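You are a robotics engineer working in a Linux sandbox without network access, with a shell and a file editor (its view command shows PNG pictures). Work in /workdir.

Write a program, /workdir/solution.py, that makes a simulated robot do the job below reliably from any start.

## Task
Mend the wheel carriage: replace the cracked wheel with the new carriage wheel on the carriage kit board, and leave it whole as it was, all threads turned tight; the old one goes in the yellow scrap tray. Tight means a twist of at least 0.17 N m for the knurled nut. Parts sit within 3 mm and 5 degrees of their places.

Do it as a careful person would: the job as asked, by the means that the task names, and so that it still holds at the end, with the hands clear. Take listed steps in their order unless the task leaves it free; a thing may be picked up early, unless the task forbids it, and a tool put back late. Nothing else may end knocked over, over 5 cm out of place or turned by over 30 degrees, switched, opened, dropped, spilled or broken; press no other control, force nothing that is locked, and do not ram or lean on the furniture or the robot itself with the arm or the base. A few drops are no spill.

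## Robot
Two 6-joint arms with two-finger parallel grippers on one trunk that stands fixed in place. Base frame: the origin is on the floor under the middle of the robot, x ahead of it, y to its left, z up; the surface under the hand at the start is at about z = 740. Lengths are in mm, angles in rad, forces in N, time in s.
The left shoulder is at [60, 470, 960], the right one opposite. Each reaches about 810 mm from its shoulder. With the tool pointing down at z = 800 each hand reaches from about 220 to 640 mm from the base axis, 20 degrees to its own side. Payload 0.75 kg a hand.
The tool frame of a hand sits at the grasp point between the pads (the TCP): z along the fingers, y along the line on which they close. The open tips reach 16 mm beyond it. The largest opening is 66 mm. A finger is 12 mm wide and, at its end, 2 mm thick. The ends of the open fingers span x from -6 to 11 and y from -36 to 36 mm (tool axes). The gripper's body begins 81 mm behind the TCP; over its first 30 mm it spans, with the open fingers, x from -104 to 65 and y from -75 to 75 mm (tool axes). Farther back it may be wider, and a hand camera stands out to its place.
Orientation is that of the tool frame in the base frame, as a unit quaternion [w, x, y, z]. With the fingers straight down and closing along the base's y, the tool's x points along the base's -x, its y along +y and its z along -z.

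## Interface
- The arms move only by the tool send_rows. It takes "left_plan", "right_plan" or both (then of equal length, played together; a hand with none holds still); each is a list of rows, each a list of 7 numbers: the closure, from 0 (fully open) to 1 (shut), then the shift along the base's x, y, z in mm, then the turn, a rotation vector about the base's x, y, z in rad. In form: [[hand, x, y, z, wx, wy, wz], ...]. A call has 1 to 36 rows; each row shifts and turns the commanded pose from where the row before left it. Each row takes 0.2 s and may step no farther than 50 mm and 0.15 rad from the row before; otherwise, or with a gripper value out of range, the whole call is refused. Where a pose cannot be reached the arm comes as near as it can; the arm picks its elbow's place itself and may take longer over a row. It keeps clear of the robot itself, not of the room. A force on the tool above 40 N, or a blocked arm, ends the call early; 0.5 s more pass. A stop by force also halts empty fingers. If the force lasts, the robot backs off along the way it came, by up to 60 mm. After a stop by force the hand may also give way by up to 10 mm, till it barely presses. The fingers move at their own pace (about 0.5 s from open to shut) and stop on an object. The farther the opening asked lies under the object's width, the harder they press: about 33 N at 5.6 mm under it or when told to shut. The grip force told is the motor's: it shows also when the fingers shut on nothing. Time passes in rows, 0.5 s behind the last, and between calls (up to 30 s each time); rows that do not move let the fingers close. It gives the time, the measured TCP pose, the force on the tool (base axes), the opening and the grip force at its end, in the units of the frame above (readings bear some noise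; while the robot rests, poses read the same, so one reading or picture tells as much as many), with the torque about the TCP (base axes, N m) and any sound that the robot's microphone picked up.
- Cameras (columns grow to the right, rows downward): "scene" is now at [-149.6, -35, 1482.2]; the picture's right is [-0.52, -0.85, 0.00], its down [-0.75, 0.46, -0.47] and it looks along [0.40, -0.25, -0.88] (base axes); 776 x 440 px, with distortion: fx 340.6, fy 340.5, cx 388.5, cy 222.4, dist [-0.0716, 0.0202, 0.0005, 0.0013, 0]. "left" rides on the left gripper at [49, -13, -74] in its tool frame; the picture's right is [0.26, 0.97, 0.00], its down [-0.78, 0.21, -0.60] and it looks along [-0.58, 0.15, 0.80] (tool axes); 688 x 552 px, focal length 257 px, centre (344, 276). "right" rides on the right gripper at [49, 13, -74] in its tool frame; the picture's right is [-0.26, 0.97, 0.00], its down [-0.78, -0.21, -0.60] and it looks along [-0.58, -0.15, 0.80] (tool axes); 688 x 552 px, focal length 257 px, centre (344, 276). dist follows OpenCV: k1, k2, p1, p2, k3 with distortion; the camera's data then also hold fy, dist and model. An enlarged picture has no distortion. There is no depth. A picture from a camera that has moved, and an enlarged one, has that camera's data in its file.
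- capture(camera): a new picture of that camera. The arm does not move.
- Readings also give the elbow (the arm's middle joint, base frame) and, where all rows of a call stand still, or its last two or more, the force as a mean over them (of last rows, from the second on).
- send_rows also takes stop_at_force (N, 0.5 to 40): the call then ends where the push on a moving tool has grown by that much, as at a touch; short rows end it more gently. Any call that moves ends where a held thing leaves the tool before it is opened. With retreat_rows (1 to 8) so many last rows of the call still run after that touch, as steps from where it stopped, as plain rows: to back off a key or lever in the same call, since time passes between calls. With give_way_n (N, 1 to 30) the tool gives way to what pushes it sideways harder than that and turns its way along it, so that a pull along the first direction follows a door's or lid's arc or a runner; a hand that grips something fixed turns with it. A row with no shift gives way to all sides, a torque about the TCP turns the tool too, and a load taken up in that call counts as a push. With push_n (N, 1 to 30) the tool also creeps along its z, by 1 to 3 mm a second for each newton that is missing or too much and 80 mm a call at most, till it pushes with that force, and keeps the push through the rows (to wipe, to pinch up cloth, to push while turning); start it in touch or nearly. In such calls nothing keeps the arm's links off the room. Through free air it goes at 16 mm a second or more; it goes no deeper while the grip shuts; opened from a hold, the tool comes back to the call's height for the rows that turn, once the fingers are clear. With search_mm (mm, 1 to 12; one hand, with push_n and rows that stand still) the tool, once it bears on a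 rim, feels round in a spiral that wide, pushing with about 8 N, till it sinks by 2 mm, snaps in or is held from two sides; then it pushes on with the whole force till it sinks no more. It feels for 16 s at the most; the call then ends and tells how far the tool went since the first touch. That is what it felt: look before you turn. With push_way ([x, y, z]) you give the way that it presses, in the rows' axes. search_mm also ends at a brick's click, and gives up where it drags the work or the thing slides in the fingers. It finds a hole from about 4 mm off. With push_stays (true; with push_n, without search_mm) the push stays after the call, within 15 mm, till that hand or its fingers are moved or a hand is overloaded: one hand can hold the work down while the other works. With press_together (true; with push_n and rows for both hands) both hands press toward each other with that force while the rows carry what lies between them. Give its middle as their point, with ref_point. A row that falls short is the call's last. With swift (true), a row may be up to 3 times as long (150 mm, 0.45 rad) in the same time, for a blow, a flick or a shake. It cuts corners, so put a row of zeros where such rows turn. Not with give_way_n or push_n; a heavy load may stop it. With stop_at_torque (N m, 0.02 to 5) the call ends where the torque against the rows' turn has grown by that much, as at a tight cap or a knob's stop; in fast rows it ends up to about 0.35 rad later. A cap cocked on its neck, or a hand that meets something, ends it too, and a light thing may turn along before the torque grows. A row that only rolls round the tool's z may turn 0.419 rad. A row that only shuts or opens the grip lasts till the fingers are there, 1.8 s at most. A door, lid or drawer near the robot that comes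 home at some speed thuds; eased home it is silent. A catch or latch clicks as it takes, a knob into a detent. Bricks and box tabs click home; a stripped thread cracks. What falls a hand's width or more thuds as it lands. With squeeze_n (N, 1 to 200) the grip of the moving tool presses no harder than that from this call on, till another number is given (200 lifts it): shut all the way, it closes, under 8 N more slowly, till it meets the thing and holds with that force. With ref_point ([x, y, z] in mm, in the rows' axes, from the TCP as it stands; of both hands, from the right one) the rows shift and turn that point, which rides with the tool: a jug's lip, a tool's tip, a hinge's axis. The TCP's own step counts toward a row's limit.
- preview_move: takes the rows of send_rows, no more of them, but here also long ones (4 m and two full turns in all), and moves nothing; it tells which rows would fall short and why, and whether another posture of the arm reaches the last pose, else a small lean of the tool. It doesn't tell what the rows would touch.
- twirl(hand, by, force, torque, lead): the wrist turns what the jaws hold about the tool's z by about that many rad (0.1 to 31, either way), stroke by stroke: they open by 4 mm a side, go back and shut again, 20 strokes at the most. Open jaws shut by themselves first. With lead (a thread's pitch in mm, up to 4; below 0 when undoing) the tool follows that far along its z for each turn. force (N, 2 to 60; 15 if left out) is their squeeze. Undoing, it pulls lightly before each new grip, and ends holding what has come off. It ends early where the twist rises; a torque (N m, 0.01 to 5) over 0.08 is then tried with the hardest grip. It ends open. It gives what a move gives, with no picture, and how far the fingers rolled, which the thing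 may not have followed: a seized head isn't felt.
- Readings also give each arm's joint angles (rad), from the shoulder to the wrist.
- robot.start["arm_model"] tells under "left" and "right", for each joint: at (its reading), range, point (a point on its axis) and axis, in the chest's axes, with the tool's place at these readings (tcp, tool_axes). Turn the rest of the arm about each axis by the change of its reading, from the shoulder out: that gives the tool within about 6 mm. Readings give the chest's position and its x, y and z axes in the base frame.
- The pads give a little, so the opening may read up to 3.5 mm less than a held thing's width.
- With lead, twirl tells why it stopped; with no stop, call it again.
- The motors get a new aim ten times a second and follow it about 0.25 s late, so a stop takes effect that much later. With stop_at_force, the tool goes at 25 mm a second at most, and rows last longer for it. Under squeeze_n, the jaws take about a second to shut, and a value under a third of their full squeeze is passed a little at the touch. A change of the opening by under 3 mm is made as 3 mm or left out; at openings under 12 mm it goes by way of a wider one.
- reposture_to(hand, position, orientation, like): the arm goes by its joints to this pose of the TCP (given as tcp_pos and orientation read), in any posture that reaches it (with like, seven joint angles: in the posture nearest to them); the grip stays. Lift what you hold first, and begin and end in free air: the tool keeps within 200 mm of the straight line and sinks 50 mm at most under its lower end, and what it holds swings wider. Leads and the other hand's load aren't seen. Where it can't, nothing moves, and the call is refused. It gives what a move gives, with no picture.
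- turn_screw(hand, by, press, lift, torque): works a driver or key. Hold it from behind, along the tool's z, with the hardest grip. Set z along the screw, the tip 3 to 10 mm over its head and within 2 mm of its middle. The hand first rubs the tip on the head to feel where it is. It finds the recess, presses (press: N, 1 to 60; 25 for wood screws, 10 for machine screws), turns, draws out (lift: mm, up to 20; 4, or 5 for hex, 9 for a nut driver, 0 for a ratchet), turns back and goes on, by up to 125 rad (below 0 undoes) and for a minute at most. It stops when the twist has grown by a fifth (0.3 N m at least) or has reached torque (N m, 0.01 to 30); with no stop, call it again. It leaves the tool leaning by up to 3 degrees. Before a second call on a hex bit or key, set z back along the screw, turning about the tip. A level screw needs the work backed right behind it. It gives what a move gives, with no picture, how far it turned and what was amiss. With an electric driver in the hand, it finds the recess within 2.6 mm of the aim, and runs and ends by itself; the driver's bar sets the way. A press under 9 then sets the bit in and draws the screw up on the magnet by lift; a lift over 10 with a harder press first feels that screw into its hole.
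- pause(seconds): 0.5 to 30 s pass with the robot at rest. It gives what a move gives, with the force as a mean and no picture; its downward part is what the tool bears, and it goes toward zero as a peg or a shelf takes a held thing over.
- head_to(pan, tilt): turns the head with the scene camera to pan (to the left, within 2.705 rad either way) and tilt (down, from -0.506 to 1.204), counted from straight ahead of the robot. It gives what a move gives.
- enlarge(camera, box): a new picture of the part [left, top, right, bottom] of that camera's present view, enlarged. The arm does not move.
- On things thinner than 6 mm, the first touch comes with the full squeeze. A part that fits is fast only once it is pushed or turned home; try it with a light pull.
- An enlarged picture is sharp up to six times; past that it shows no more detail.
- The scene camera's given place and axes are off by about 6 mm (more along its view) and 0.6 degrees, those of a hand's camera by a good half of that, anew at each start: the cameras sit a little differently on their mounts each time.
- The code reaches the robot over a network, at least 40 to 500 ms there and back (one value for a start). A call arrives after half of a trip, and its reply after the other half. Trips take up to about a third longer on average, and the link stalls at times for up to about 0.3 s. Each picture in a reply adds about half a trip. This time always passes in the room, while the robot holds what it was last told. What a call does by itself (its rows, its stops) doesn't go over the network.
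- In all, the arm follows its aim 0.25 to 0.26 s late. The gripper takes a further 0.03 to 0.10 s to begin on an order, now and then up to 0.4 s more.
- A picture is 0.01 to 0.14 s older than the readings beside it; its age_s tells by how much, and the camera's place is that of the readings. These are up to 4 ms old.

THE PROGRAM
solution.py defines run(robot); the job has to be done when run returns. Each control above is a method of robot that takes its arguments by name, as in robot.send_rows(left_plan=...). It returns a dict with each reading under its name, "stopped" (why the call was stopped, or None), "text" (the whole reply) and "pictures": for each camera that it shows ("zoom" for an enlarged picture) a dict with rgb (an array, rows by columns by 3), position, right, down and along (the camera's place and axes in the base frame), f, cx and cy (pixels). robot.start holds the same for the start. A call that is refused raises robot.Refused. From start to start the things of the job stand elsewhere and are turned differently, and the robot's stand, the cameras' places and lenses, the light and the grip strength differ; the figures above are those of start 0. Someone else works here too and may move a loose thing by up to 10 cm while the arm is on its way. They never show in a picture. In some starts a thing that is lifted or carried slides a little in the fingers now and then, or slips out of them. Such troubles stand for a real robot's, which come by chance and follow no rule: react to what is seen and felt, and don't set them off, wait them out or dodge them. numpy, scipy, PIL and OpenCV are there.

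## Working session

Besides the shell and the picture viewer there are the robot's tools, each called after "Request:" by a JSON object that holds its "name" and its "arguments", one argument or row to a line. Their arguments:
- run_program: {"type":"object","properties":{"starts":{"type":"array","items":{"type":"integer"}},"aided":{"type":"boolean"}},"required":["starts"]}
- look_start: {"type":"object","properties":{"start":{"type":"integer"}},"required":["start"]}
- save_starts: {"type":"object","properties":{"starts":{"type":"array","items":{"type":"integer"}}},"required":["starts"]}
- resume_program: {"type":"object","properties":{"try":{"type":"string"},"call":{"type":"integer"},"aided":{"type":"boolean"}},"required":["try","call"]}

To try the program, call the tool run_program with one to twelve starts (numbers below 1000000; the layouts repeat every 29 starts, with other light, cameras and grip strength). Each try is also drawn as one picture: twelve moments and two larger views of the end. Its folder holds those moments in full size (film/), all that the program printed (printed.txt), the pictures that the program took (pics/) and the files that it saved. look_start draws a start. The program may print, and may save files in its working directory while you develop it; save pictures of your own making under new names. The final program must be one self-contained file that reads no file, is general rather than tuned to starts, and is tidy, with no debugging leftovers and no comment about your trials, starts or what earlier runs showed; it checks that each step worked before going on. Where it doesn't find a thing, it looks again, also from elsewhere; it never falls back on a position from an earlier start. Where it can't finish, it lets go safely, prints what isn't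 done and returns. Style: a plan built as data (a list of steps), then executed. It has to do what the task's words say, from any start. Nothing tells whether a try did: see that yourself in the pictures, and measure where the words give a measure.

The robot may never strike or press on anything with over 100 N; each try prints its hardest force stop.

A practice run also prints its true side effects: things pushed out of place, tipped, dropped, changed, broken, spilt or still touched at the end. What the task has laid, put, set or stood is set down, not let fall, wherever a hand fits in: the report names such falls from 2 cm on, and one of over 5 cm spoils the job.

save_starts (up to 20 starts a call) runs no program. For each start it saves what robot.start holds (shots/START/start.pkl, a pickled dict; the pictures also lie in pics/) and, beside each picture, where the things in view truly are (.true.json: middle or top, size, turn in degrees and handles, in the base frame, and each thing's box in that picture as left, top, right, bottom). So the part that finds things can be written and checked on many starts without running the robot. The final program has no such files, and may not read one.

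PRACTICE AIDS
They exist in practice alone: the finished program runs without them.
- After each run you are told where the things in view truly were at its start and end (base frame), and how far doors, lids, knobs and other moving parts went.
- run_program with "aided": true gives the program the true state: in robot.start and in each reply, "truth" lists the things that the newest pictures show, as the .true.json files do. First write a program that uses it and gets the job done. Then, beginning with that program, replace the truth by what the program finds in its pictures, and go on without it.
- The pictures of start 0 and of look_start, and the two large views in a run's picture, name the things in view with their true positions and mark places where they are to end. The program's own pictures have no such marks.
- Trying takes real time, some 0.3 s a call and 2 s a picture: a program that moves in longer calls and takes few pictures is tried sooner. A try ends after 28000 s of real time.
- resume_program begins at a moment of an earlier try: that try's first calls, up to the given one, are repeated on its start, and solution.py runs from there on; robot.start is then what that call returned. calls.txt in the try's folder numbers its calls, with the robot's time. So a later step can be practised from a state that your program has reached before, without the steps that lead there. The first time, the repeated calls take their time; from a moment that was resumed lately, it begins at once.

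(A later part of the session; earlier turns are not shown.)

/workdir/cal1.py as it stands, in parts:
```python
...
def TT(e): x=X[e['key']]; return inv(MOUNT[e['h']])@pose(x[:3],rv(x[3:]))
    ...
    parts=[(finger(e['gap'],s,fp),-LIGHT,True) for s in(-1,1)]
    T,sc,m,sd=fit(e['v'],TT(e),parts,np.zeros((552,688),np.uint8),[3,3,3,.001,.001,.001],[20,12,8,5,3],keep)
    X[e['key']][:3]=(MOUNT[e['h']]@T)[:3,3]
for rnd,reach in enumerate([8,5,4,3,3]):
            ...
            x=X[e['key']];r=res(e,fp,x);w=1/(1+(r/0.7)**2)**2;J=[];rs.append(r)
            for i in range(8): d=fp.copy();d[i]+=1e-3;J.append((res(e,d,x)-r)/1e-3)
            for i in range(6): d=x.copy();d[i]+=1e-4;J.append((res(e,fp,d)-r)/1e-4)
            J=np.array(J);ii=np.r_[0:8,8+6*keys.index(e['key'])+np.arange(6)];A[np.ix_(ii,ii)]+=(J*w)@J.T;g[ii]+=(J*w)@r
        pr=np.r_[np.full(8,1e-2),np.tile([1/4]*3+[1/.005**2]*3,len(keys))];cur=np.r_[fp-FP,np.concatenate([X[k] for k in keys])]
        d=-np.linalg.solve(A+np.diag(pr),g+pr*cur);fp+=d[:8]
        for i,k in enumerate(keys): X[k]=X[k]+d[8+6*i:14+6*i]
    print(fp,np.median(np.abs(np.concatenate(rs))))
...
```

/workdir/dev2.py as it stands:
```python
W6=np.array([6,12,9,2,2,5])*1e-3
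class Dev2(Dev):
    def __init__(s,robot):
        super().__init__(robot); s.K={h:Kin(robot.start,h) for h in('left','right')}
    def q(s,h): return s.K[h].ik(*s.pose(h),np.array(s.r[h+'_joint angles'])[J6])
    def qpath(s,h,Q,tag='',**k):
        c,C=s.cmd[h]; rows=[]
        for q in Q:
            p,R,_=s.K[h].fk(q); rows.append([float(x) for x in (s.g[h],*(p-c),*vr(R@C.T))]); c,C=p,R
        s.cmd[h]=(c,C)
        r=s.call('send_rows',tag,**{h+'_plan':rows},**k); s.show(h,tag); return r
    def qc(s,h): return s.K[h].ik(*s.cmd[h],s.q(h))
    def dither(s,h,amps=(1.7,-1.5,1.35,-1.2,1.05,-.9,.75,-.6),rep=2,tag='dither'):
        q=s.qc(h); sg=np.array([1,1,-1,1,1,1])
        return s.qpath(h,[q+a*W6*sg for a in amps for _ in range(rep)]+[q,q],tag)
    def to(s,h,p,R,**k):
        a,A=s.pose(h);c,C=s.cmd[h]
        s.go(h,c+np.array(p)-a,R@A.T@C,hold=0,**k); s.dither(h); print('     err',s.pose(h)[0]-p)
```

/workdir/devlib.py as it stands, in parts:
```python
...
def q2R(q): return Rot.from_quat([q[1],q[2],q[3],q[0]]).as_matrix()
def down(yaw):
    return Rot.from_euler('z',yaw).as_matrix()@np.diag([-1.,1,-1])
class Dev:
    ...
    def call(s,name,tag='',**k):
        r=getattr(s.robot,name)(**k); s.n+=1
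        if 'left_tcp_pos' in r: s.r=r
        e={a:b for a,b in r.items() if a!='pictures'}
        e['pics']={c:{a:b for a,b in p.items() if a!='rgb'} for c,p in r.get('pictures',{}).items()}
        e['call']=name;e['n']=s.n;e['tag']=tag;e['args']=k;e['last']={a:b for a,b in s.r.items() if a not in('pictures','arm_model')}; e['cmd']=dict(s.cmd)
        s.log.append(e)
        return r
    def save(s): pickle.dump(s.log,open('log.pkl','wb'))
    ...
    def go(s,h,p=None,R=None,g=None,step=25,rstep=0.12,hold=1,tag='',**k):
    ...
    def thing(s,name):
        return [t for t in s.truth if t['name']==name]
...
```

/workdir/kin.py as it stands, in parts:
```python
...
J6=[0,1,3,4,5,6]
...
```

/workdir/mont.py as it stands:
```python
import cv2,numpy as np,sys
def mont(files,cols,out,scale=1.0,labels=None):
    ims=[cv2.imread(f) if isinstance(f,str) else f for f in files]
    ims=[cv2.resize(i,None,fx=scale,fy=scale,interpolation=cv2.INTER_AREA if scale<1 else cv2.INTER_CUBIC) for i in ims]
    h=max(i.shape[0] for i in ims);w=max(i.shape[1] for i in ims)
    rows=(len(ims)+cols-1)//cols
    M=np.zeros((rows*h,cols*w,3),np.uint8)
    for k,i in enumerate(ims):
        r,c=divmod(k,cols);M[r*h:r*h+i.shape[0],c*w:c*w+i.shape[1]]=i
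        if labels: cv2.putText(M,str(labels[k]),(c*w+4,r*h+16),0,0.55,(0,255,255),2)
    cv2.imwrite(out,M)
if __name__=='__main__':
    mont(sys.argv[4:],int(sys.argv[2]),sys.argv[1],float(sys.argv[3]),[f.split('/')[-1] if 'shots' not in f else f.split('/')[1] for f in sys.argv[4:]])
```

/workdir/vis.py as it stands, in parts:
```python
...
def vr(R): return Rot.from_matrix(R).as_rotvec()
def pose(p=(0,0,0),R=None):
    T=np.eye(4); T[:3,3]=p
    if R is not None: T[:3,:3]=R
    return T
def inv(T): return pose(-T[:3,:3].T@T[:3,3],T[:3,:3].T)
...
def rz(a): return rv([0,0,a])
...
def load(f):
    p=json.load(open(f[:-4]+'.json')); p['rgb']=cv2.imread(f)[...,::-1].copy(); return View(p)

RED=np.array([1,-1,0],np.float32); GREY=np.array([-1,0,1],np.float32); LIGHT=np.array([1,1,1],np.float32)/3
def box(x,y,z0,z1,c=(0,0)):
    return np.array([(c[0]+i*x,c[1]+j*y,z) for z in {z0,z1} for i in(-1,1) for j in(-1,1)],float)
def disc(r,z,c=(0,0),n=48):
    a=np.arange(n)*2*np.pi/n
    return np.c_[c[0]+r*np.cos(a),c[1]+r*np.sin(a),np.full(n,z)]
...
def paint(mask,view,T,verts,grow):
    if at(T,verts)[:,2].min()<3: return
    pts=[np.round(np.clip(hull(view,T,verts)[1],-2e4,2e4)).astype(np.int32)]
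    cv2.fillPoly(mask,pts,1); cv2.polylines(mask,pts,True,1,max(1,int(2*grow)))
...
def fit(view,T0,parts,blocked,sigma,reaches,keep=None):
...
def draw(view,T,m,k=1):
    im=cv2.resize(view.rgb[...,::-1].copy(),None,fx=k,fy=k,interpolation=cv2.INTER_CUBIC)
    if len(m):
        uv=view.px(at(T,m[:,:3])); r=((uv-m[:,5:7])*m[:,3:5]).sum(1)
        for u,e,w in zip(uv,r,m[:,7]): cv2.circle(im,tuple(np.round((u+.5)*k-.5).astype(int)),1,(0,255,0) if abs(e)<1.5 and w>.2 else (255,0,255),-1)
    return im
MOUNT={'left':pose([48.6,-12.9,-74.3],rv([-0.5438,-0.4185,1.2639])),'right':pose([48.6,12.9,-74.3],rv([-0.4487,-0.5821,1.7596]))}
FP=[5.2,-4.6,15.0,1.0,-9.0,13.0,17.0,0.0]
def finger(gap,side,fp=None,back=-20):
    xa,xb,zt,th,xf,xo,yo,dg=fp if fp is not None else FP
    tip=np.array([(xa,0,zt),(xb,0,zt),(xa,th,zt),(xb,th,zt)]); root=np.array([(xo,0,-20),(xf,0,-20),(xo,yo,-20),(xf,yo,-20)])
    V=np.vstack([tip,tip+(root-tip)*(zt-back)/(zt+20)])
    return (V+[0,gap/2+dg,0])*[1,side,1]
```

View /workdir/v/a.png

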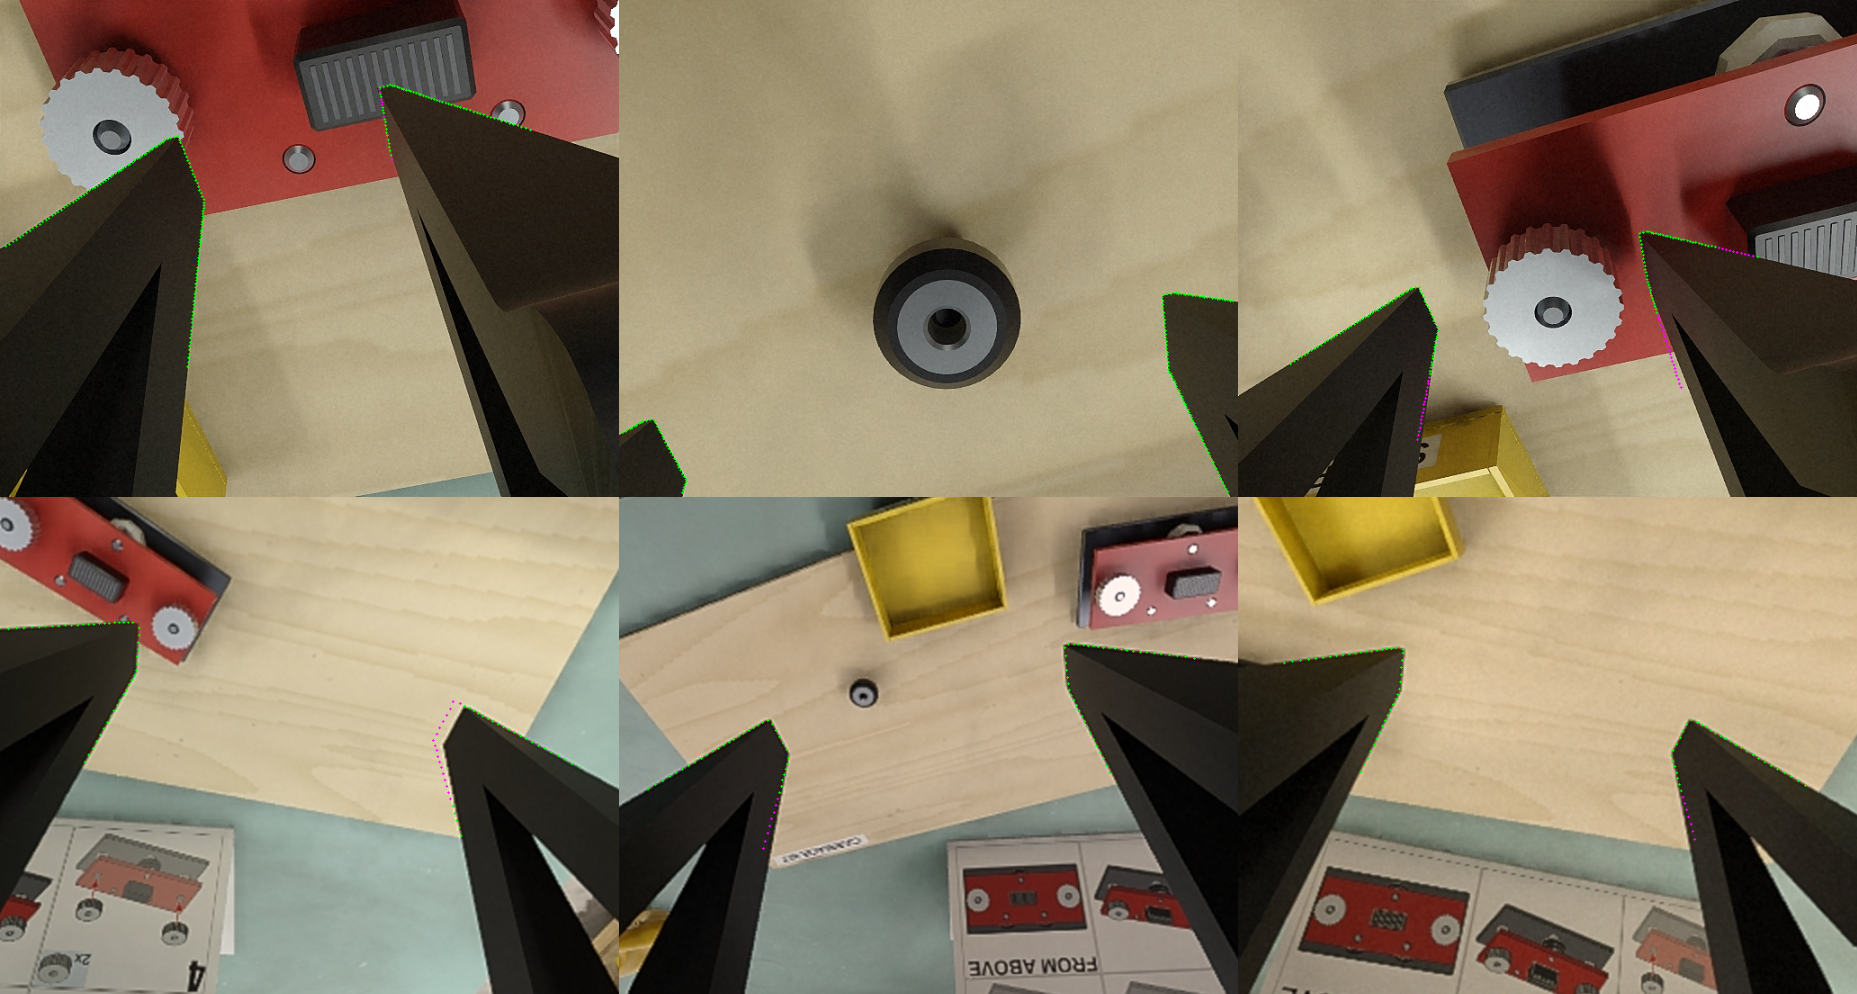

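```bash
cd /workdir; python3 - <<'E'
s=open('vis.py').read()
s=s.replace("FP=[5.2,-4.6,15.0,1.0,-9.0,13.0,17.0,0.0]","FP=[8.0,-2.3,16.3,1.3,-7.5,16.0,15.5,0.1,0.7]")
s=s.replace("xa,xb,zt,th,xf,xo,yo,dg=","xa,xb,zt,th,xf,xo,yo,dg,yi=").replace("root=np.array([(xo,0,-20),(xf,0,-20)","root=np.array([(xo,yi,-20),(xf,yi,-20)")
open('vis.py','w').write(s)
s=open('cal1.py').read()
s=s.replace("n=8+6*","n=9+6*").replace("for i in range(8): d=fp","for i in range(9): d=fp").replace("np.r_[0:8,8+6*","np.r_[0:9,9+6*").replace("np.full(8,1e-2)","np.full(9,1e-2)").replace("d[:8]","d[:9]").replace("d[8+6*i:14+6*i]","d[9+6*i:15+6*i]")
s=s.replace("""    T,sc,m,sd=fit(e['v'],TT(e),parts,np.zeros((552,688),np.uint8),[3,3,3,.001,.001,.001],[20,12,8,5,3],keep)
""","""    T,sc,m,sd=max([fit(e['v'],TT(e)@pose(o),parts,np.zeros((552,688),np.uint8),[5,5,5,.001,.001,.001],[20,12,8,5,3],keep) for o in [(0,0,0),(0,4,0),(0,-4,0),(0,0,5),(0,0,-5)]],key=lambda r:r[1])
""")
open('cal1.py','w').write(s)
E
time python3 cal1.py
```

```text
[  8.69  -1.16  15.36   1.69 -12.06  15.91  16.82  -0.09   2.73] 0.09438353067757393
[  8.64  -1.18  15.36   1.82 -13.46  15.77  17.16  -0.08   3.3 ] 0.0837507308840826
[  8.64  -1.18  15.37   1.81 -13.55  15.77  17.16  -0.08   3.34] 0.08153496912302506
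[  8.64  -1.18  15.36   1.83 -13.56  15.78  17.15  -0.08   3.34] 0.08182057137826368
[  8.64  -1.18  15.36   1.83 -13.56  15.77  17.15  -0.08   3.34] 0.08151772694763083
[-0.   -0.06 -0.    0.   -0.   -0.  ] [3.26 2.14 3.75 0.11 0.09 0.19] [8.11 4.91 8.11 0.01 0.   0.01]
[-3.14 -2.86 -0.05 -0.   -0.   -0.  ]
[0.99, 1.0, 1.0, 0.96, 1.0, 1.0, 1.0, 1.0, 0.92, 1.0, 1.0, 1.0, 0.98, 1.0, 1.0, 1.0, 1.0, 1.0, 0.99, 1.0, 1.0, 0.99, 1.0, 1.0, 1.0, 0.99, 1.0, 1.0, 0.88, 0.99, 1.0, 1.0, 1.0, 0.97, 0.99, 1.0, 1.0, 0.99, 1.0, 0.99, 0.94, 1.0, 1.0, 1.0, 1.0, 0.99, 0.96, 0.97, 1.0, 1.0, 1.0, 0.95, 0.98, 0.98, 0.98, 1.0, 0.99, 1.0, 0.98, 0.91, 0.97, 1.0, 1.0, 0.99, 0.95, 0.94]
real	0m7.036s
user	0m6.643s
sys	0m0.452s
```

```bash
cd /workdir; sed -i 's/^FP=.*/FP=[8.64,-1.18,15.36,1.83,-13.56,15.77,17.15,-0.08,3.34]/' vis.py
cat > e4.py <<'E'
def run(robot):
    d=Dev2(robot)
    P=d.thing('carriage plate')[0]; c=np.array(P['centre'])
    def shot(h,tag):
        T=d.pose(h); cam=T[0]+T[1]@[48.6,12.9*(1 if h=='right' else -1),-74.3]
        d.call('enlarge',tag,camera=h,box=[124,30,564,383])
    def hyst(h):
        q=d.qc(h); sg=np.array([1,1,-1,1,1,1])
        for a in(3,-3,3,-3):
            q0=d.qc(h); q1=q+a*np.array([6,12,12,6,6,6])*1e-3*sg
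            d.qpath(h,[q0+(q1-q0)*k/4 for k in(1,2,3,4,4,4)],'hyst')
        d.qpath(h,[q],'back')
    d.go('left',[250,330,1050])
    for h,sg in(('right',-1),('left',1)):
        S=np.array([60,470*sg]); u=c[:2]-S; r=np.linalg.norm(u); u/=r; t=np.array([-u[1],u[0]])
        p=S+u*min(r,560)
        a0=np.arctan2(u[1],u[0])
        d.go(h,[*p,880],down(a0)); d.dither(h); shot(h,'base')
        hyst(h)
        if h=='right':
            for a in(1.4,2.7,0,-1.4,-2.7,0):
                if a==0: d.go(h,R=down(a0),hold=0); continue
                d.go(h,R=down(a0+a),hold=0); d.dither(h,rep=1); shot(h,'roll')
        for dp in([*(-90*u),-30],[*(70*t-40*u),-30],[0,0,-40],[*(-30*u),60]):
            d.go(h,np.r_[p,880]+dp,hold=0); d.dither(h,rep=1); shot(h,'pos')
            if dp[2]==-30 and abs(np.dot(dp[:2],t))<1: hyst(h)
        d.go(h,[250,330*sg,1000])
    d.save()
E
cat devlib.py kin.py dev2.py e4.py > solution.py
```

```text
(no output)
```

Request:
{"name": "run_program", "arguments": {
  "starts": [26,2,4,25],
  "aided": true
}}

```text
start 26: the program ran to its end; ended at 145 s after 67 calls; force stops 0; side effects: none; picture: runs/007_start26/film.png
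truly, at the start (base frame, mm): carriage plate middle [376.0, -31.0, 776.0], turned -90.0 degrees; carriage wheel middle [359.0, -176.0, 766.0], turned -86.0 degrees; carriage cover middle [376.0, -31.0, 789.0], turned -90.0 degrees; knurled nut middle [376.0, 17.0, 792.0], turned -90.0 degrees; knurled nut middle [376.0, -79.0, 792.0], turned -90.0 degrees; cracked wheel middle [357.0, -31.0, 772.0], turned -90.0 degrees; yellow scrap tray top [477.0, -155.0, 756.0], turned -87.0 degrees; scrap tray middle [477.0, -155.0, 765.0], turned -87.0 degrees; carriage kit board middle [390.0, -34.0, 752.0], turned -86.0 degrees
truly, at the end (base frame, mm): carriage plate middle [376.0, -31.0, 776.0], turned -90.0 degrees; carriage wheel middle [359.0, -176.0, 766.0], turned -86.0 degrees; carriage cover middle [376.0, -31.0, 789.0], turned -90.0 degrees; knurled nut middle [376.0, 17.0, 792.0], turned -90.0 degrees; knurled nut middle [376.0, -79.0, 792.0], turned -90.0 degrees; cracked wheel middle [357.0, -31.0, 772.0], turned -90.0 degrees; yellow scrap tray top [477.0, -155.0, 756.0], turned -87.0 degrees; scrap tray middle [477.0, -155.0, 765.0], turned -87.0 degrees; carriage kit board middle [390.0, -34.0, 752.0], turned -86.0 degrees
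T [0.05, 0.09, 0.07] gap 66.0 0.0 
47 hyst t 107.9 l p [346.7  -7.1 869.7] p-cmd [-1.4   5.32 -0.82] rot [0.07 1.5  0.  ] F [-2.4, 6.0, 0.3] T [0.07, -0.01, -0.08] gap 66.0 0.1 
48 hyst t 110.0 l p [364.5   8.3 878.2] p-cmd [ -4.49   2.69 -11.2 ] rot [0.64 2.02 0.1 ] F [7.3, -11.6, -0.1] T [0.05, 0.04, 0.07] gap 66.0 0.1 
49 back t 111.1 l p [358.6   3.7 879.9] p-cmd [-0.15  7.35 -0.1 ] rot [ 0.16  1.48 -0.04] F [-5.7, 8.9, 0.6] T [0.03, -0.03, -0.08] gap 66.0 0.1 
50  t 112.7 l p [310.2  78.2 847.1] p-cmd [-0.54  5.73 -2.9 ] rot [0.53 1.67 0.37] F [5.4, -6.5, -2.2] T [0.05, -0.07, 0.01] gap 66.0 0.1 
51 dither t 115.6 l p [308.3  77.4 847.2] p-cmd [-2.44  4.93 -2.8 ] rot [0.27 1.68 0.12] F [1.8, -1.7, -1.9] T [-0.04, 0.02, 0.01] gap 66.0 0.0 
53 hyst t 118.2 l p [301.4  69.1 843.6] p-cmd [-1.71  6.59  1.02] rot [-0.1   1.13  0.17] F [-3.7, 6.3, 0.6] T [-0.02, -0.05, -0.11] gap 66.0 0.1 
54 hyst t 120.3 l p [312.2  84.5 852.3] p-cmd [-5.7   1.77 -4.94] rot [ 0.45  1.94 -0.17] F [3.4, -6.8, -1.2] T [0.06, 0.04, 0.05] gap 66.0 0.1 
55 hyst t 122.4 l p [302.   70.9 844.9] p-cmd [-1.11  8.39  2.32] rot [ 0.05  1.18 -0.09] F [-3.8, 6.7, -0.1] T [0.0, -0.02, -0.11] gap 66.0 0.0 
56 hyst t 124.5 l p [313.5  83.9 851.4] p-cmd [-4.4   1.17 -5.84] rot [ 0.49  1.78 -0.17] F [4.2, -7.0, -2.0] T [0.05, 0.05, 0.11] gap 66.0 0.2 
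57 back t 125.8 l p [309.2  79.7 852.8] p-cmd [-1.54  7.23  2.8 ] rot [-0.1   1.24 -0.14] F [-2.9, 6.0, -0.1] T [-0.05, -0.07, -0.1] gap 66.0 0.1 
58  t 127.4 l p [390.1  71.9 850.9] p-cmd [-6.52  4.38  0.9 ] rot [-0.04  1.59  0.12] F [-6.7, 7.5, 0.3] T [-0.04, 0.0, 0.04] gap 66.0 0.2 
59 dither t 130.3 l p [390.6  72.2 845.9] p-cmd [-6.02  4.68 -4.1 ] rot [ 0.49  2.08 -0.14] F [-2.1, 1.5, -0.6] T [-0.01, 0.01, 0.06] gap 66.0 0.1 
61  t 132.5 l p [356.    2.1 838.4] p-cmd [-2.75  5.75 -1.6 ] rot [ 0.12  1.64 -0.29] F [-5.1, 8.9, 0.7] T [-0.03, -0.03, -0.07] gap 66.0 0.2 
62 dither t 135.4 l p [355.2   1.9 834.9] p-cmd [-3.55  5.55 -5.1 ] rot [ 0.37  1.63 -0.04] F [-1.0, 3.1, -1.2] T [-0.03, 0.03, -0.01] gap 66.0 0.0 
64  t 137.8 l p [340.3  24.5 923.8] p-cmd [ -2.45   2.78 -16.2 ] rot [ 1.12  2.26 -0.29] F [-0.1, 0.7, -4.0] T [-0.08, 0.02, 0.02] gap 66.0 0.1 
65 dither t 140.7 l p [341.   24.5 930.3] p-cmd [-1.75  2.78 -9.7 ] rot [ 0.7   1.97 -0.14] F [0.9, -2.0, -2.1] T [-0.01, -0.05, -0.03] gap 66.0 0.1 
67  t 145.2 l p [ 248.8  327.7 1006.5] p-cmd [-1.2 -2.3  6.5] rot [-0.62  1.26  0.12] F [2.5, -3.0, 2.7] T [-0.07, 0.02, 0.08] gap 66.0 0.0

start 2: the program ran to its end; ended at 139 s after 67 calls; force stops 0; side effects: none; picture: runs/007_start2/film.png
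truly, at the start (base frame, mm): carriage plate middle [373.0, 9.0, 776.0], turned -110.0 degrees; carriage wheel middle [366.0, -149.0, 766.0], turned -88.0 degrees; carriage cover middle [373.0, 9.0, 789.0], turned -110.0 degrees; knurled nut middle [389.0, 54.0, 792.0], turned -110.0 degrees; knurled nut middle [356.0, -37.0, 792.0], turned -110.0 degrees; cracked wheel middle [355.0, 15.0, 772.0], turned -110.0 degrees; yellow scrap tray top [352.0, -234.0, 756.0], turned -62.0 degrees; carriage kit board middle [402.0, -8.0, 752.0], turned -88.0 degrees; scrap tray middle [352.0, -234.0, 765.0], turned -62.0 degrees
truly, at the end (base frame, mm): carriage plate middle [373.0, 9.0, 776.0], turned -110.0 degrees; carriage wheel middle [366.0, -149.0, 766.0], turned -88.0 degrees; carriage cover middle [373.0, 9.0, 789.0], turned -110.0 degrees; knurled nut middle [389.0, 54.0, 792.0], turned -110.0 degrees; knurled nut middle [356.0, -37.0, 792.0], turned -110.0 degrees; cracked wheel middle [355.0, 15.0, 772.0], turned -110.0 degrees; yellow scrap tray top [352.0, -234.0, 756.0], turned -62.0 degrees; scrap tray middle [352.0, -234.0, 765.0], turned -62.0 degrees; carriage kit board middle [402.0, -8.0, 752.0], turned -88.0 degrees
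 2.03 0.19] F [6.3, -9.7, -0.5] T [0.0, 0.04, 0.1] gap 66.1 0.0 
47 hyst t 103.8 l p [363.9   3.7 871. ] p-cmd [1.12 3.91 0.4 ] rot [-0.09  1.19  0.36] F [-6.2, 9.0, -0.5] T [-0.07, -0.09, -0.02] gap 66.1 0.1 
48 hyst t 105.8 l p [379.2  19.4 877.4] p-cmd [ -3.58   0.71 -11.91] rot [0.58 2.04 0.29] F [7.1, -9.5, 0.6] T [0.03, 0.12, 0.07] gap 66.1 0.1 
49 back t 106.8 l p [375.3  14.5 880.3] p-cmd [2.3 5.5 0.3] rot [-0.02  1.18  0.29] F [-5.6, 9.2, -0.9] T [-0.03, -0.08, -0.07] gap 66.1 0.1 
50  t 108.4 l p [322.2  87.8 844.2] p-cmd [-0.25  4.34 -5.8 ] rot [0.66 1.73 0.54] F [5.0, -6.3, -1.4] T [0.08, 0.0, 0.04] gap 66.1 0.2 
51 dither t 111.2 l p [320.2  87.7 844.8] p-cmd [-2.25  4.24 -5.2 ] rot [0.66 1.73 0.13] F [2.0, -2.4, -2.0] T [-0.02, -0.04, 0.01] gap 66.1 0.0 
53 hyst t 113.7 l p [315.7  78.7 845.3] p-cmd [0.45 5.47 2.65] rot [-0.26  1.07  0.18] F [-2.0, 5.2, 0.7] T [0.0, -0.07, -0.1] gap 66.1 0.1 
54 hyst t 115.7 l p [324.9  95.9 851.1] p-cmd [-4.27  1.92 -6.07] rot [0.28 1.75 0.26] F [3.6, -6.5, -2.4] T [0.02, 0.08, 0.1] gap 66.1 0.0 
55 hyst t 117.7 l p [315.1  78.1 844.6] p-cmd [-0.15  4.87  1.95] rot [-0.27  0.82 -0.08] F [-3.5, 5.4, 1.4] T [-0.03, -0.01, -0.09] gap 66.1 0.1 
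56 hyst t 119.7 l p [326.3  94.4 851.5] p-cmd [-2.87  0.42 -5.67] rot [0.39 1.69 0.01] F [4.4, -5.1, -2.1] T [-0.03, 0.02, 0.09] gap 66.1 0.1 
57 back t 120.7 l p [322.9  89.6 852.8] p-cmd [0.45 6.14 2.8 ] rot [-0.29  0.93  0.13] F [-4.3, 5.3, 0.8] T [0.0, -0.1, -0.09] gap 66.1 0.1 
58  t 122.3 l p [404.5  82.4 850.1] p-cmd [-3.94  0.99  0.1 ] rot [-0.38  1.24  0.13] F [-6.8, 5.0, 1.5] T [-0.08, -0.07, 0.04] gap 66.1 0.0 
59 dither t 125.1 l p [405.   82.3 847.5] p-cmd [-3.44  0.89 -2.5 ] rot [-0.12  1.49 -0.02] F [1.7, -3.2, -0.9] T [0.07, -0.02, 0.0] gap 66.1 0.0 
61  t 127.1 l p [369.7  14.2 840.5] p-cmd [-3.3  5.2  0.5] rot [-0.23  1.29 -0.12] F [-5.9, 9.3, 1.5] T [-0.03, -0.05, -0.04] gap 66.1 0.1 
62 dither t 129.9 l p [371.   10.7 837.5] p-cmd [-2.   1.7 -2.5] rot [-0.38  1.24  0.13] F [2.5, -2.9, 0.3] T [0.05, 0.07, 0.06] gap 66.1 0.2 
64  t 132.2 l p [354.2  34.3 925.5] p-cmd [ -1.95   0.48 -14.5 ] rot [ 0.87  2.13 -0.12] F [1.2, -2.1, -2.2] T [-0.09, -0.01, 0.02] gap 66.1 0.1 
65 dither t 135.0 l p [354.7  34.3 931.3] p-cmd [-1.45  0.48 -8.7 ] rot [ 0.55  1.78 -0.12] F [5.6, -7.1, -0.3] T [0.09, 0.05, -0.05] gap 66.1 0.0 
67  t 139.0 l p [ 248.7  327.8 1004.5] p-cmd [-1.3 -2.2  4.5] rot [-0.69  1.14  0.13] F [2.8, -3.5, 1.2] T [-0.03, -0.09, 0.09] gap 66.1 0.0

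start 4: the program ran to its end; ended at 140 s after 67 calls; force stops 0; side effects: none; picture: runs/007_start4/film.png
truly, at the start (base frame, mm): carriage plate middle [391.0, 8.0, 776.0], turned -97.0 degrees; carriage wheel middle [423.0, -231.0, 766.0], turned -87.0 degrees; carriage cover middle [391.0, 8.0, 789.0], turned -97.0 degrees; knurled nut middle [397.0, 56.0, 792.0], turned -97.0 degrees; knurled nut middle [385.0, -40.0, 792.0], turned -97.0 degrees; cracked wheel middle [372.0, 10.0, 772.0], turned -97.0 degrees; yellow scrap tray top [342.0, -153.0, 756.0], turned -90.0 degrees; scrap tray middle [342.0, -153.0, 765.0], turned -90.0 degrees; carriage kit board middle [454.0, -89.0, 752.0], turned -87.0 degrees
truly, at the end (base frame, mm): carriage plate middle [391.0, 8.0, 776.0], turned -97.0 degrees; carriage wheel middle [423.0, -231.0, 766.0], turned -87.0 degrees; carriage cover middle [391.0, 8.0, 789.0], turned -97.0 degrees; knurled nut middle [397.0, 56.0, 792.0], turned -97.0 degrees; knurled nut middle [385.0, -40.0, 792.0], turned -97.0 degrees; cracked wheel middle [372.0, 10.0, 772.0], turned -97.0 degrees; yellow scrap tray top [342.0, -153.0, 756.0], turned -90.0 degrees; scrap tray middle [342.0, -153.0, 765.0], turned -90.0 degrees; carriage kit board middle [454.0, -89.0, 752.0], turned -87.0 degrees
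T [0.05, 0.08, 0.07] gap 66.1 0.0 
47 hyst t 104.4 l p [376.1  11.2 869. ] p-cmd [ 0.07  5.81 -1.52] rot [0.07 1.23 0.01] F [-6.0, 9.5, 0.3] T [-0.07, -0.08, -0.09] gap 66.1 0.1 
48 hyst t 106.4 l p [391.3  26.  875.8] p-cmd [ -4.52   1.37 -13.61] rot [0.79 2.3  0.11] F [7.3, -9.6, -0.9] T [-0.02, 0.07, 0.07] gap 66.1 0.1 
49 back t 107.5 l p [386.2  21.  878.3] p-cmd [ 0.05  6.22 -1.7 ] rot [ 0.07  1.38 -0.03] F [-6.8, 8.7, -0.5] T [-0.01, -0.09, -0.07] gap 66.1 0.0 
50  t 109.2 l p [332.9  92.6 841.9] p-cmd [-0.83  4.66 -8.1 ] rot [0.69 1.84 0.38] F [4.6, -5.8, -2.3] T [0.08, -0.01, 0.03] gap 66.1 0.0 
51 dither t 112.0 l p [330.5  93.3 844.7] p-cmd [-3.23  5.36 -5.3 ] rot [0.33 1.89 0.12] F [-0.6, 0.1, -1.3] T [0.02, -0.06, 0.02] gap 66.1 0.0 
53 hyst t 114.5 l p [326.8  84.3 843.3] p-cmd [0.1  6.75 0.72] rot [-0.3   1.22  0.28] F [-1.8, 4.7, 1.5] T [-0.02, -0.07, -0.07] gap 66.1 0.1 
54 hyst t 116.5 l p [336.  100.9 850.4] p-cmd [-4.28  2.29 -6.84] rot [ 0.45  1.91 -0.16] F [3.1, -5.8, -2.1] T [0.04, 0.09, 0.02] gap 66.1 0.1 
55 hyst t 118.5 l p [325.9  83.9 843.6] p-cmd [-0.8   6.35  1.02] rot [-0.1   1.12 -0.08] F [-3.6, 5.7, 0.5] T [-0.04, -0.09, -0.09] gap 66.1 0.1 
56 hyst t 120.6 l p [336.  100.4 850.7] p-cmd [-4.28  1.79 -6.54] rot [-0.01  2.02 -0.07] F [3.8, -5.8, -2.6] T [-0.01, 0.1, 0.1] gap 66.1 0.0 
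57 back t 121.6 l p [332.3  95.4 850.9] p-cmd [-1.43  7.46  0.9 ] rot [-0.09  1.33 -0.03] F [-3.4, 4.7, 0.6] T [0.01, -0.04, -0.09] gap 66.1 0.1 
58  t 123.2 l p [414.6  90.6 849.4] p-cmd [-5.15  2.54 -0.6 ] rot [-0.19  1.64  0.12] F [-5.4, 6.3, -0.5] T [-0.02, -0.04, 0.07] gap 66.1 0.0 
59 dither t 126.0 l p [415.7  89.7 846.2] p-cmd [-4.05  1.64 -3.8 ] rot [-0.19  1.64 -0.13] F [1.6, -2.3, -0.3] T [0.05, 0.03, 0.06] gap 66.1 0.1 
61  t 128.3 l p [384.1  19.8 838.6] p-cmd [-2.05  5.02 -1.4 ] rot [-0.14  1.49 -0.13] F [-5.7, 7.9, 0.1] T [-0.05, 0.0, -0.09] gap 66.1 0.0 
62 dither t 131.1 l p [383.8  19.6 834.1] p-cmd [-2.35  4.82 -5.9 ] rot [ 0.22  1.69 -0.03] F [-0.7, 0.3, 0.4] T [0.05, 0.05, -0.03] gap 66.1 0.1 
64  t 133.4 l p [368.4  40.5 929. ] p-cmd [ -0.27   1.34 -11.  ] rot [ 0.48  1.94 -0.24] F [7.6, -8.9, 1.0] T [-0.13, 0.01, -0.07] gap 66.1 0.1 
65 dither t 136.2 l p [366.9  41.9 929.2] p-cmd [ -1.77   2.74 -10.8 ] rot [ 0.69  2.09 -0.03] F [-0.3, -0.1, -2.5] T [-0.05, -0.01, 0.0] gap 66.1 0.1 
67  t 140.3 l p [ 249.6  329.9 1005.2] p-cmd [-0.4 -0.1  5.2] rot [-0.65  1.24 -0.13] F [2.8, -3.5, 1.2] T [-0.05, -0.05, 0.05] gap 66.1 0.1

start 25: the program ran to its end; ended at 136 s after 67 calls; force stops 0; side effects: none; picture: runs/007_start25/film.png
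truly, at the start (base frame, mm): carriage plate middle [379.0, 45.0, 776.0], turned -86.0 degrees; carriage wheel middle [406.0, -160.0, 766.0], turned -91.0 degrees; carriage cover middle [379.0, 45.0, 789.0], turned -86.0 degrees; knurled nut middle [375.0, 92.0, 792.0], turned -86.0 degrees; knurled nut middle [383.0, -3.0, 792.0], turned -86.0 degrees; cracked wheel middle [360.0, 43.0, 772.0], turned -86.0 degrees; yellow scrap tray top [512.0, -112.0, 756.0], turned 148.0 degrees; carriage kit board middle [450.0, -21.0, 752.0], turned -91.0 degrees; scrap tray middle [512.0, -112.0, 765.0], turned 148.0 degrees
truly, at the end (base frame, mm): carriage plate middle [379.0, 45.0, 776.0], turned -86.0 degrees; carriage wheel middle [406.0, -160.0, 766.0], turned -91.0 degrees; carriage cover middle [379.0, 45.0, 789.0], turned -86.0 degrees; knurled nut middle [375.0, 92.0, 792.0], turned -86.0 degrees; knurled nut middle [383.0, -3.0, 792.0], turned -86.0 degrees; cracked wheel middle [360.0, 43.0, 772.0], turned -86.0 degrees; yellow scrap tray top [512.0, -112.0, 756.0], turned 148.0 degrees; scrap tray middle [512.0, -112.0, 765.0], turned 148.0 degrees
] F [6.1, -8.1, -0.6] T [0.0, 0.05, 0.07] gap 66.0 0.1 
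47 hyst t 101.0 l p [369.9  40.7 870.4] p-cmd [-0.37  5.93 -0.91] rot [-0.05  1.04 -0.1 ] F [-4.5, 7.8, -0.2] T [-0.08, -0.11, -0.06] gap 66.0 0.0 
48 hyst t 103.0 l p [382.8  57.4 877.2] p-cmd [ -4.46   1.78 -11.37] rot [ 0.77  2.04 -0.02] F [5.8, -7.4, -0.9] T [0.01, 0.09, 0.05] gap 66.0 0.1 
49 back t 104.0 l p [379.9  49.4 879.5] p-cmd [ 0.9  4.4 -0.5] rot [-0.21  1.13  0.13] F [-5.2, 7.5, -0.7] T [-0.02, -0.07, -0.09] gap 66.0 0.1 
50  t 105.7 l p [325.2 120.  846.2] p-cmd [ 0.23  3.02 -3.8 ] rot [0.46 1.43 0.29] F [3.6, -5.6, -2.3] T [0.05, 0.04, -0.02] gap 66.0 0.1 
51 dither t 108.5 l p [322.4 120.2 847.6] p-cmd [-2.57  3.22 -2.4 ] rot [0.1  1.49 0.13] F [1.7, -1.7, -1.2] T [-0.04, 0.05, 0.06] gap 66.0 0.0 
53 hyst t 110.9 l p [318.3 112.6 845.6] p-cmd [-0.73  6.28  2.33] rot [-0.27  0.83 -0.23] F [-2.9, 5.0, 0.6] T [0.07, -0.03, -0.14] gap 66.0 0.1 
54 hyst t 112.9 l p [328.1 129.1 852.7] p-cmd [-2.33  1.24 -3.83] rot [0.13 1.79 0.26] F [3.7, -5.9, -1.3] T [0.05, 0.07, 0.1] gap 66.0 0.0 
55 hyst t 114.9 l p [317.7 112.  845.7] p-cmd [-1.33  5.68  2.43] rot [-0.01  0.83 -0.13] F [-3.0, 4.3, 0.4] T [0.01, -0.06, -0.11] gap 66.0 0.1 
56 hyst t 116.8 l p [325.8 129.  853.3] p-cmd [-4.63  1.14 -3.23] rot [0.07 1.69 0.26] F [3.5, -5.4, -0.7] T [0.04, 0.09, 0.09] gap 66.0 0.1 
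57 back t 117.8 l p [322.7 122.2 852.6] p-cmd [-2.27  5.22  2.6 ] rot [-0.21  0.87 -0.12] F [-2.4, 5.0, 0.7] T [-0.01, -0.1, -0.09] gap 66.0 0.0 
58  t 119.4 l p [407.1 123.  849.9] p-cmd [-3.87  3.99 -0.1 ] rot [-0.21  1.13  0.39] F [-4.8, 4.5, 0.2] T [0.01, -0.08, 0.06] gap 66.0 0.1 
59 dither t 122.2 l p [407.5 123.4 847.1] p-cmd [-3.47  4.39 -2.9 ] rot [-0.    1.79 -0.12] F [-1.7, 1.5, -0.9] T [-0.01, -0.05, 0.0] gap 66.0 0.1 
61  t 124.1 l p [374.2  49.7 840.4] p-cmd [-4.8  4.7  0.4] rot [-0.1   1.33 -0.28] F [-5.6, 6.9, 0.4] T [-0.06, 0.0, -0.05] gap 66.0 0.0 
62 dither t 126.9 l p [375.5  48.8 835.2] p-cmd [-3.5  3.8 -4.8] rot [ 0.1   1.49 -0.12] F [2.6, -3.0, -1.6] T [0.0, 0.07, -0.01] gap 66.0 0.1 
64  t 129.0 l p [359.4  70.  932.5] p-cmd [-1.59  1.01 -7.5 ] rot [ 0.26  1.54 -0.28] F [4.2, -6.4, 0.0] T [-0.1, -0.03, 0.01] gap 66.0 0.0 
65 dither t 131.8 l p [359.7  71.8 935.4] p-cmd [-1.29  2.81 -4.6 ] rot [ 0.41  1.59 -0.12] F [-3.2, 4.0, -2.3] T [0.01, -0.04, 0.04] gap 66.0 0.0 
67  t 135.5 l p [ 250.1  330.3 1005.1] p-cmd [0.1 0.3 5.1] rot [-0.72  1.13 -0.02] F [3.5, -1.8, 1.1] T [0.01, -0.07, 0.03] gap 66.0 0.1
```

```bash
cd /workdir; ls runs
```

```text
003_start0
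004_start26
005_start26
006_start26
007_start2
007_start25
007_start26
007_start4
```

```bash
cd /workdir
cat >> vis.py <<'E'
STUDS=[(-48,0),(48,0)]; PINS=[(0,-19.2),(-20,17.8),(20,17.8)]
def cover_parts():
    return [(box(14,7,33,47.5),None,True)]+[(disc(3.15,33,c,24),-RED,False) for c in PINS]+[(box(60,26,27,33),RED,True)]
def nut_parts(c=(0,0),z=33):
    return [(disc(3.3,z+14,c,24),-LIGHT,False),(disc(11.7,z+14,c),GREY,False),(np.vstack([disc(12,z,c),disc(12,z+14,c)]),None,True)]
def plate_parts():
    return [(box(62,34,0,6),GREY,True)]
def finger_mask(view,Tct,gap):
    m=np.zeros(view.rgb.shape[:2],np.uint8)
    for s in(-1,1): paint(m,view,Tct,finger(gap,s,back=-50),4)
    return m
def eye(view,h,gap):
    parts=[(finger(gap,s),-LIGHT,True) for s in(-1,1)]; k=view.f/257
    return max([fit(view,inv(MOUNT[h])@pose(o),parts,np.zeros(view.rgb.shape[:2],np.uint8),[5,5,5,.002,.002,.002],[20*k,12*k,8,5,3],lambda P:P[:,2]>-15) for o in [(0,0,0),(0,4,0),(0,-4,0),(-3,0,5),(3,0,-5)]],key=lambda r:r[1])
E
cat > cal2.py <<'E'
from vis import *
from kin import Kin,J6
import pickle,glob,sys
from devlib import q2R
from mont import mont
np.set_printoptions(precision=1,suppress=True,linewidth=170,sign=' ',floatmode='fixed')
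ims=[];OUT=[]
for s in(26,2,4,25):
    L=pickle.load(open(f'runs/007_start{s}/log.pkl','rb')); F=sorted(glob.glob(f'runs/007_start{s}/pics/*zoom.png')); E=[e for e in L if e['call']=='enlarge']
    P=[t for t in E[0]['last']['truth'] if t['name']=='carriage plate'] or [t for t in L[0]['truth'] if t['name']=='carriage plate']; P=P[0]
    W=pose([*P['centre'][:2],752],rz(np.radians(P['yaw']))); eyes={}; last={}
    for e,f in zip(E,F):
        h=e['args']['camera'];v=load(f);Tr=pose(e['last'][h+'_tcp_pos'],q2R(e['last'][h+'_orientation']))
        Te,sc,m,sd=eye(v,h,66)
        if h not in eyes: eyes[h]=Te; print(s,h,'eye',(MOUNT[h]@Te)[:3,3])
        eo=(MOUNT[h]@Te)[:3,3]-(MOUNT[h]@eyes[h])[:3,3]
        parts=nut_parts(STUDS[0])+nut_parts(STUDS[1])+cover_parts()+plate_parts(); bl=finger_mask(v,eyes[h],66)
        Tr2=v.T@inv(MOUNT[h])
        T0=inv(v.T)@W
        T,sc,m,sd=max([fit(v,T0@pose(o),parts,bl,[20,20,20,.1,.1,.1],[30,20,12,8,5,3],None) for o in[(0,0,0),(10,0,0),(-10,0,0),(0,10,0),(0,-10,0)]],key=lambda r:r[1])
        if sd is None: print('fail');continue
        Tt=W@inv(T)@eyes[h]; q=np.array(e['last'][h+'_joint angles'])[J6]
        print('  ',e['tag'],'q',np.degrees(q),'sc %.2f'%sc,'eye',eo,'mount',(inv(Tr)@v.T)[:3,3],'dp',Tt[:3,3]-Tr2[:3,3],'dR',np.degrees(vr(Tt[:3,:3]@Tr2[:3,:3].T)),'sd',np.degrees(sd[3:5])*10)
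        OUT.append(dict(s=s,h=h,q=q,Tr=Tr2,Tt=Tt,sc=sc,tag=e['tag'],Tco=T,eye=eyes[h]))
        ims.append(draw(v,T,m))
pickle.dump(OUT,open('cal2.pkl','wb'))
mont(ims[0:12:2],3,'v/a.png',0.9)
E
time python3 cal2.py | cut -c1-200 | head -34
```

```text
26 right eye [-3.1 -2.9 -0.0]
   base q [53.9 43.0 60.0  0.7 77.9 -0.5] sc 0.91 eye [ 0.0  0.0  0.0] mount [ 48.6  13.1 -74.9] dp [ 1.6 -7.7 -0.4] dR [-0.3  3.7  0.4] sd [ 3.2  4.8]
   roll q [ 53.8  44.4  57.2   0.9  80.6 -80.7] sc 0.92 eye [ 0.0  0.0 -0.0] mount [ 48.2  12.7 -74.6] dp [-0.2 -8.4 -0.1] dR [ 0.2  3.0  0.5] sd [ 3.2  2.9]
   roll q [  54.3   45.0   56.4   -0.4   81.3 -154.6] sc 0.90 eye [ 0.0  0.0  0.0] mount [ 48.6  12.8 -74.5] dp [-1.7 -8.5  0.2] dR [-0.2  2.1  0.5] sd [ 2.4  4.3]
   roll q [54.6 43.4 59.5 -0.8 78.4 80.8] sc 0.88 eye [ 0.0  0.0 -0.0] mount [ 48.8  13.0 -74.6] dp [ 1.2 -8.6 -0.2] dR [-0.2  3.5  0.4] sd [ 2.8  3.9]
   roll q [ 54.6  44.4  57.3  -1.2  80.8 155.3] sc 0.88 eye [-0.0  0.0  0.0] mount [ 49.2  12.8 -74.7] dp [ 0.5 -8.9 -0.4] dR [-0.3  3.4  0.5] sd [ 2.8  3.8]
   pos q [54.0 27.9 93.2  0.8 59.9 -0.8] sc 0.80 eye [ 0.0  0.0 -0.0] mount [ 48.8  13.2 -74.7] dp [ 1.3 -7.0  7.9] dR [-2.1  5.9 -1.1] sd [ 4.9  4.0]
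   pos q [ 61.8  36.8  76.7   0.6  67.1   7.4] sc 0.86 eye [-0.0  0.0  0.0] mount [ 48.3  13.3 -74.8] dp [ 3.9 -7.9  2.5] dR [-1.2  5.4 -0.3] sd [ 7.3  6.2]
   pos q [54.1 45.2 63.0  0.7 72.5 -0.3] sc 0.87 eye [-0.0 -0.0  0.0] mount [ 48.5  13.0 -74.6] dp [ 1.4 -7.6 -0.1] dR [-0.4  3.5  0.1] sd [ 2.6  3.3]
   pos q [54.0 33.8 65.0  0.8 82.6 -0.6] sc 0.95 eye [ 0.0  0.0 -0.0] mount [ 48.2  13.3 -74.8] dp [ 2.8 -7.5  0.4] dR [-0.2  4.3  0.7] sd [ 5.3  5.2]
26 left eye [ 0.3 -2.2 -0.6]
   base q [57.4 47.9 50.7  1.1 83.3 -0.7] sc 0.87 eye [ 0.0  0.0  0.0] mount [ 48.2 -13.0 -74.0] dp [ 0.4 -4.8  1.8] dR [ 0.1 -0.3  1.4] sd [ 3.9  4.0]
   pos q [57.2 30.6 87.5  1.3 63.1 -1.2] sc 0.75 eye [-0.0 -0.0 -0.0] mount [ 48.4 -13.3 -73.9] dp [-1.2 -2.4 10.3] dR [ 1.1  1.4  1.5] sd [ 5.8  5.0]
   pos q [49.8 40.8 69.2  1.3 71.7 -8.5] sc 0.78 eye [-0.0 -0.0 -0.2] mount [ 48.1 -13.4 -74.2] dp [-3.0 -6.8  3.1] dR [ 3.5 -2.1  2.6] sd [ 6.0  5.3]
   pos q [57.3 49.5 55.0  1.3 76.7 -0.8] sc 0.78 eye [ 0.0 -0.0  0.0] mount [ 48.0 -13.2 -74.0] dp [-0.1 -3.9  2.2] dR [-0.2  0.4  1.3] sd [ 3.0  2.8]
   pos q [57.3 38.7 56.5  1.3 86.6 -0.8] sc 0.92 eye [-0.0 -0.0 -0.0] mount [ 47.8 -13.0 -74.1] dp [ 1.4 -6.0  3.8] dR [ 0.8 -0.3  1.6] sd [ 5.9  5.8]
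2 right eye [ 0.0  1.6  5.9]
   base q [56.6 48.5 50.1  0.7 82.7 -0.5] sc 0.87 eye [ 0.0  0.0  0.0] mount [ 49.0  12.7 -74.2] dp [ 1.8 -0.9  2.1] dR [ 0.7  3.2 -1.2] sd [ 3.5  3.3]
   roll q [ 56.6  49.4  47.7   0.6  85.3 -80.4] sc 0.89 eye [-0.0 -0.0  0.0] mount [ 49.6  12.9 -73.8] dp [-2.1 -0.6  3.4] dR [ 0.6  1.3 -1.3] sd [ 3.0  4.8]
   roll q [  57.0   49.8   46.8   -0.4   85.6 -154.4] sc 0.88 eye [-0.0  0.0  0.1] mount [ 49.9  13.1 -74.1] dp [-2.4 -2.5  2.7] dR [ 1.0  1.4 -1.3] sd [ 2.5  4.6]
   roll q [57.1 48.5 50.9 -0.5 82.0 80.5] sc 0.84 eye [-0.0  0.0  0.0] mount [ 49.2  13.3 -73.9] dp [ 2.5 -2.3  2.9] dR [ 0.9  3.6 -1.3] sd [ 2.9  4.8]
   roll q [ 57.1  49.1  48.5  -1.1  84.6 155.2] sc 0.90 eye [-0.0  0.0  0.2] mount [ 49.6  13.5 -73.8] dp [-0.2 -2.6  2.6] dR [ 0.8  2.4 -1.3] sd [ 2.4  4.9]
   pos q [56.5 31.5 86.9  0.9 62.9 -1.0] sc 0.78 eye [-0.0 -0.0 -0.1] mount [ 49.4  12.6 -73.9] dp [ 2.1 -0.9  3.8] dR [ 0.9  3.4 -1.7] sd [ 4.2  4.0]
   pos q [ 64.1  41.1  69.1   0.6  70.6   7.1] sc 0.78 eye [-0.0  0.0  0.2] mount [ 49.5  12.9 -73.8] dp [ 5.2 -1.3 10.6] dR [ 0.9  7.1 -1.7] sd [ 5.8  4.8]
   pos q [56.8 50.1 54.7  0.7 76.0 -0.3] sc 0.86 eye [ 0.0  0.0 -0.0] mount [ 49.5  12.8 -73.8] dp [ 1.2 -0.5  2.9] dR [ 0.6  2.9 -1.5] sd [ 2.6  2.2]
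   pos q [56.8 38.7 57.0  0.7 86.0 -0.2] sc 0.85 eye [-0.0  0.0 -0.0] mount [ 49.6  13.1 -73.8] dp [ 5.1  0.3  3.7] dR [ 0.0  3.9 -1.2] sd [ 6.3  6.0]
2 left eye [ 3.2 -2.1 -4.9]
   base q [55.4 47.8 50.9  1.1 82.7 -0.5] sc 0.87 eye [ 0.0  0.0  0.0] mount [ 48.9 -13.3 -73.8] dp [ 1.4  1.3  2.2] dR [-1.3  3.2  0.3] sd [ 2.9  4.4]
   pos q [55.3 30.7 87.9  1.2 63.0 -1.0] sc 0.68 eye [ 0.0 -0.0 -0.0] mount [ 49.2 -13.1 -73.8] dp [ 0.6  0.3  5.3] dR [-0.6  3.4  1.3] sd [ 5.1  4.1]
   pos q [47.9 40.5 69.4  1.2 71.0 -8.5] sc 0.82 eye [-0.0  0.0 -0.0] mount [ 49.1 -12.9 -73.8] dp [-0.4 -1.6  4.1] dR [ 0.7  1.4  0.8] sd [ 3.5  4.4]
   pos q [55.5 49.0 55.4  1.3 76.0 -0.6] sc 0.82 eye [ 0.0 -0.0 -0.1] mount [ 49.2 -12.9 -73.8] dp [ 1.4  1.3  2.2] dR [-1.5  3.3  0.5] sd [ 2.2  3.2]
   pos q [55.5 38.2 57.2  1.2 86.0 -0.6] sc 0.93 eye [-0.0 -0.0  0.0] mount [ 49.3 -13.1 -73.6] dp [ 3.3 -1.3  3.7] dR [-0.5  3.9  0.2] sd [ 4.8  7.6]
4 right eye [-3.0 -1.2  1.8]
   base q [55.0 48.4 50.0  1.0 83.0 -0.6] sc 0.87 eye [ 0.0  0.0  0.0] mount [ 48.9  12.7 -75.0] dp [-0.3  6.4  0.1] dR [ 0.5 -0.1 -0.5] sd [ 3.7  4.7]
real	0m16.436s
user	0m16.042s
sys	0m0.158s
```

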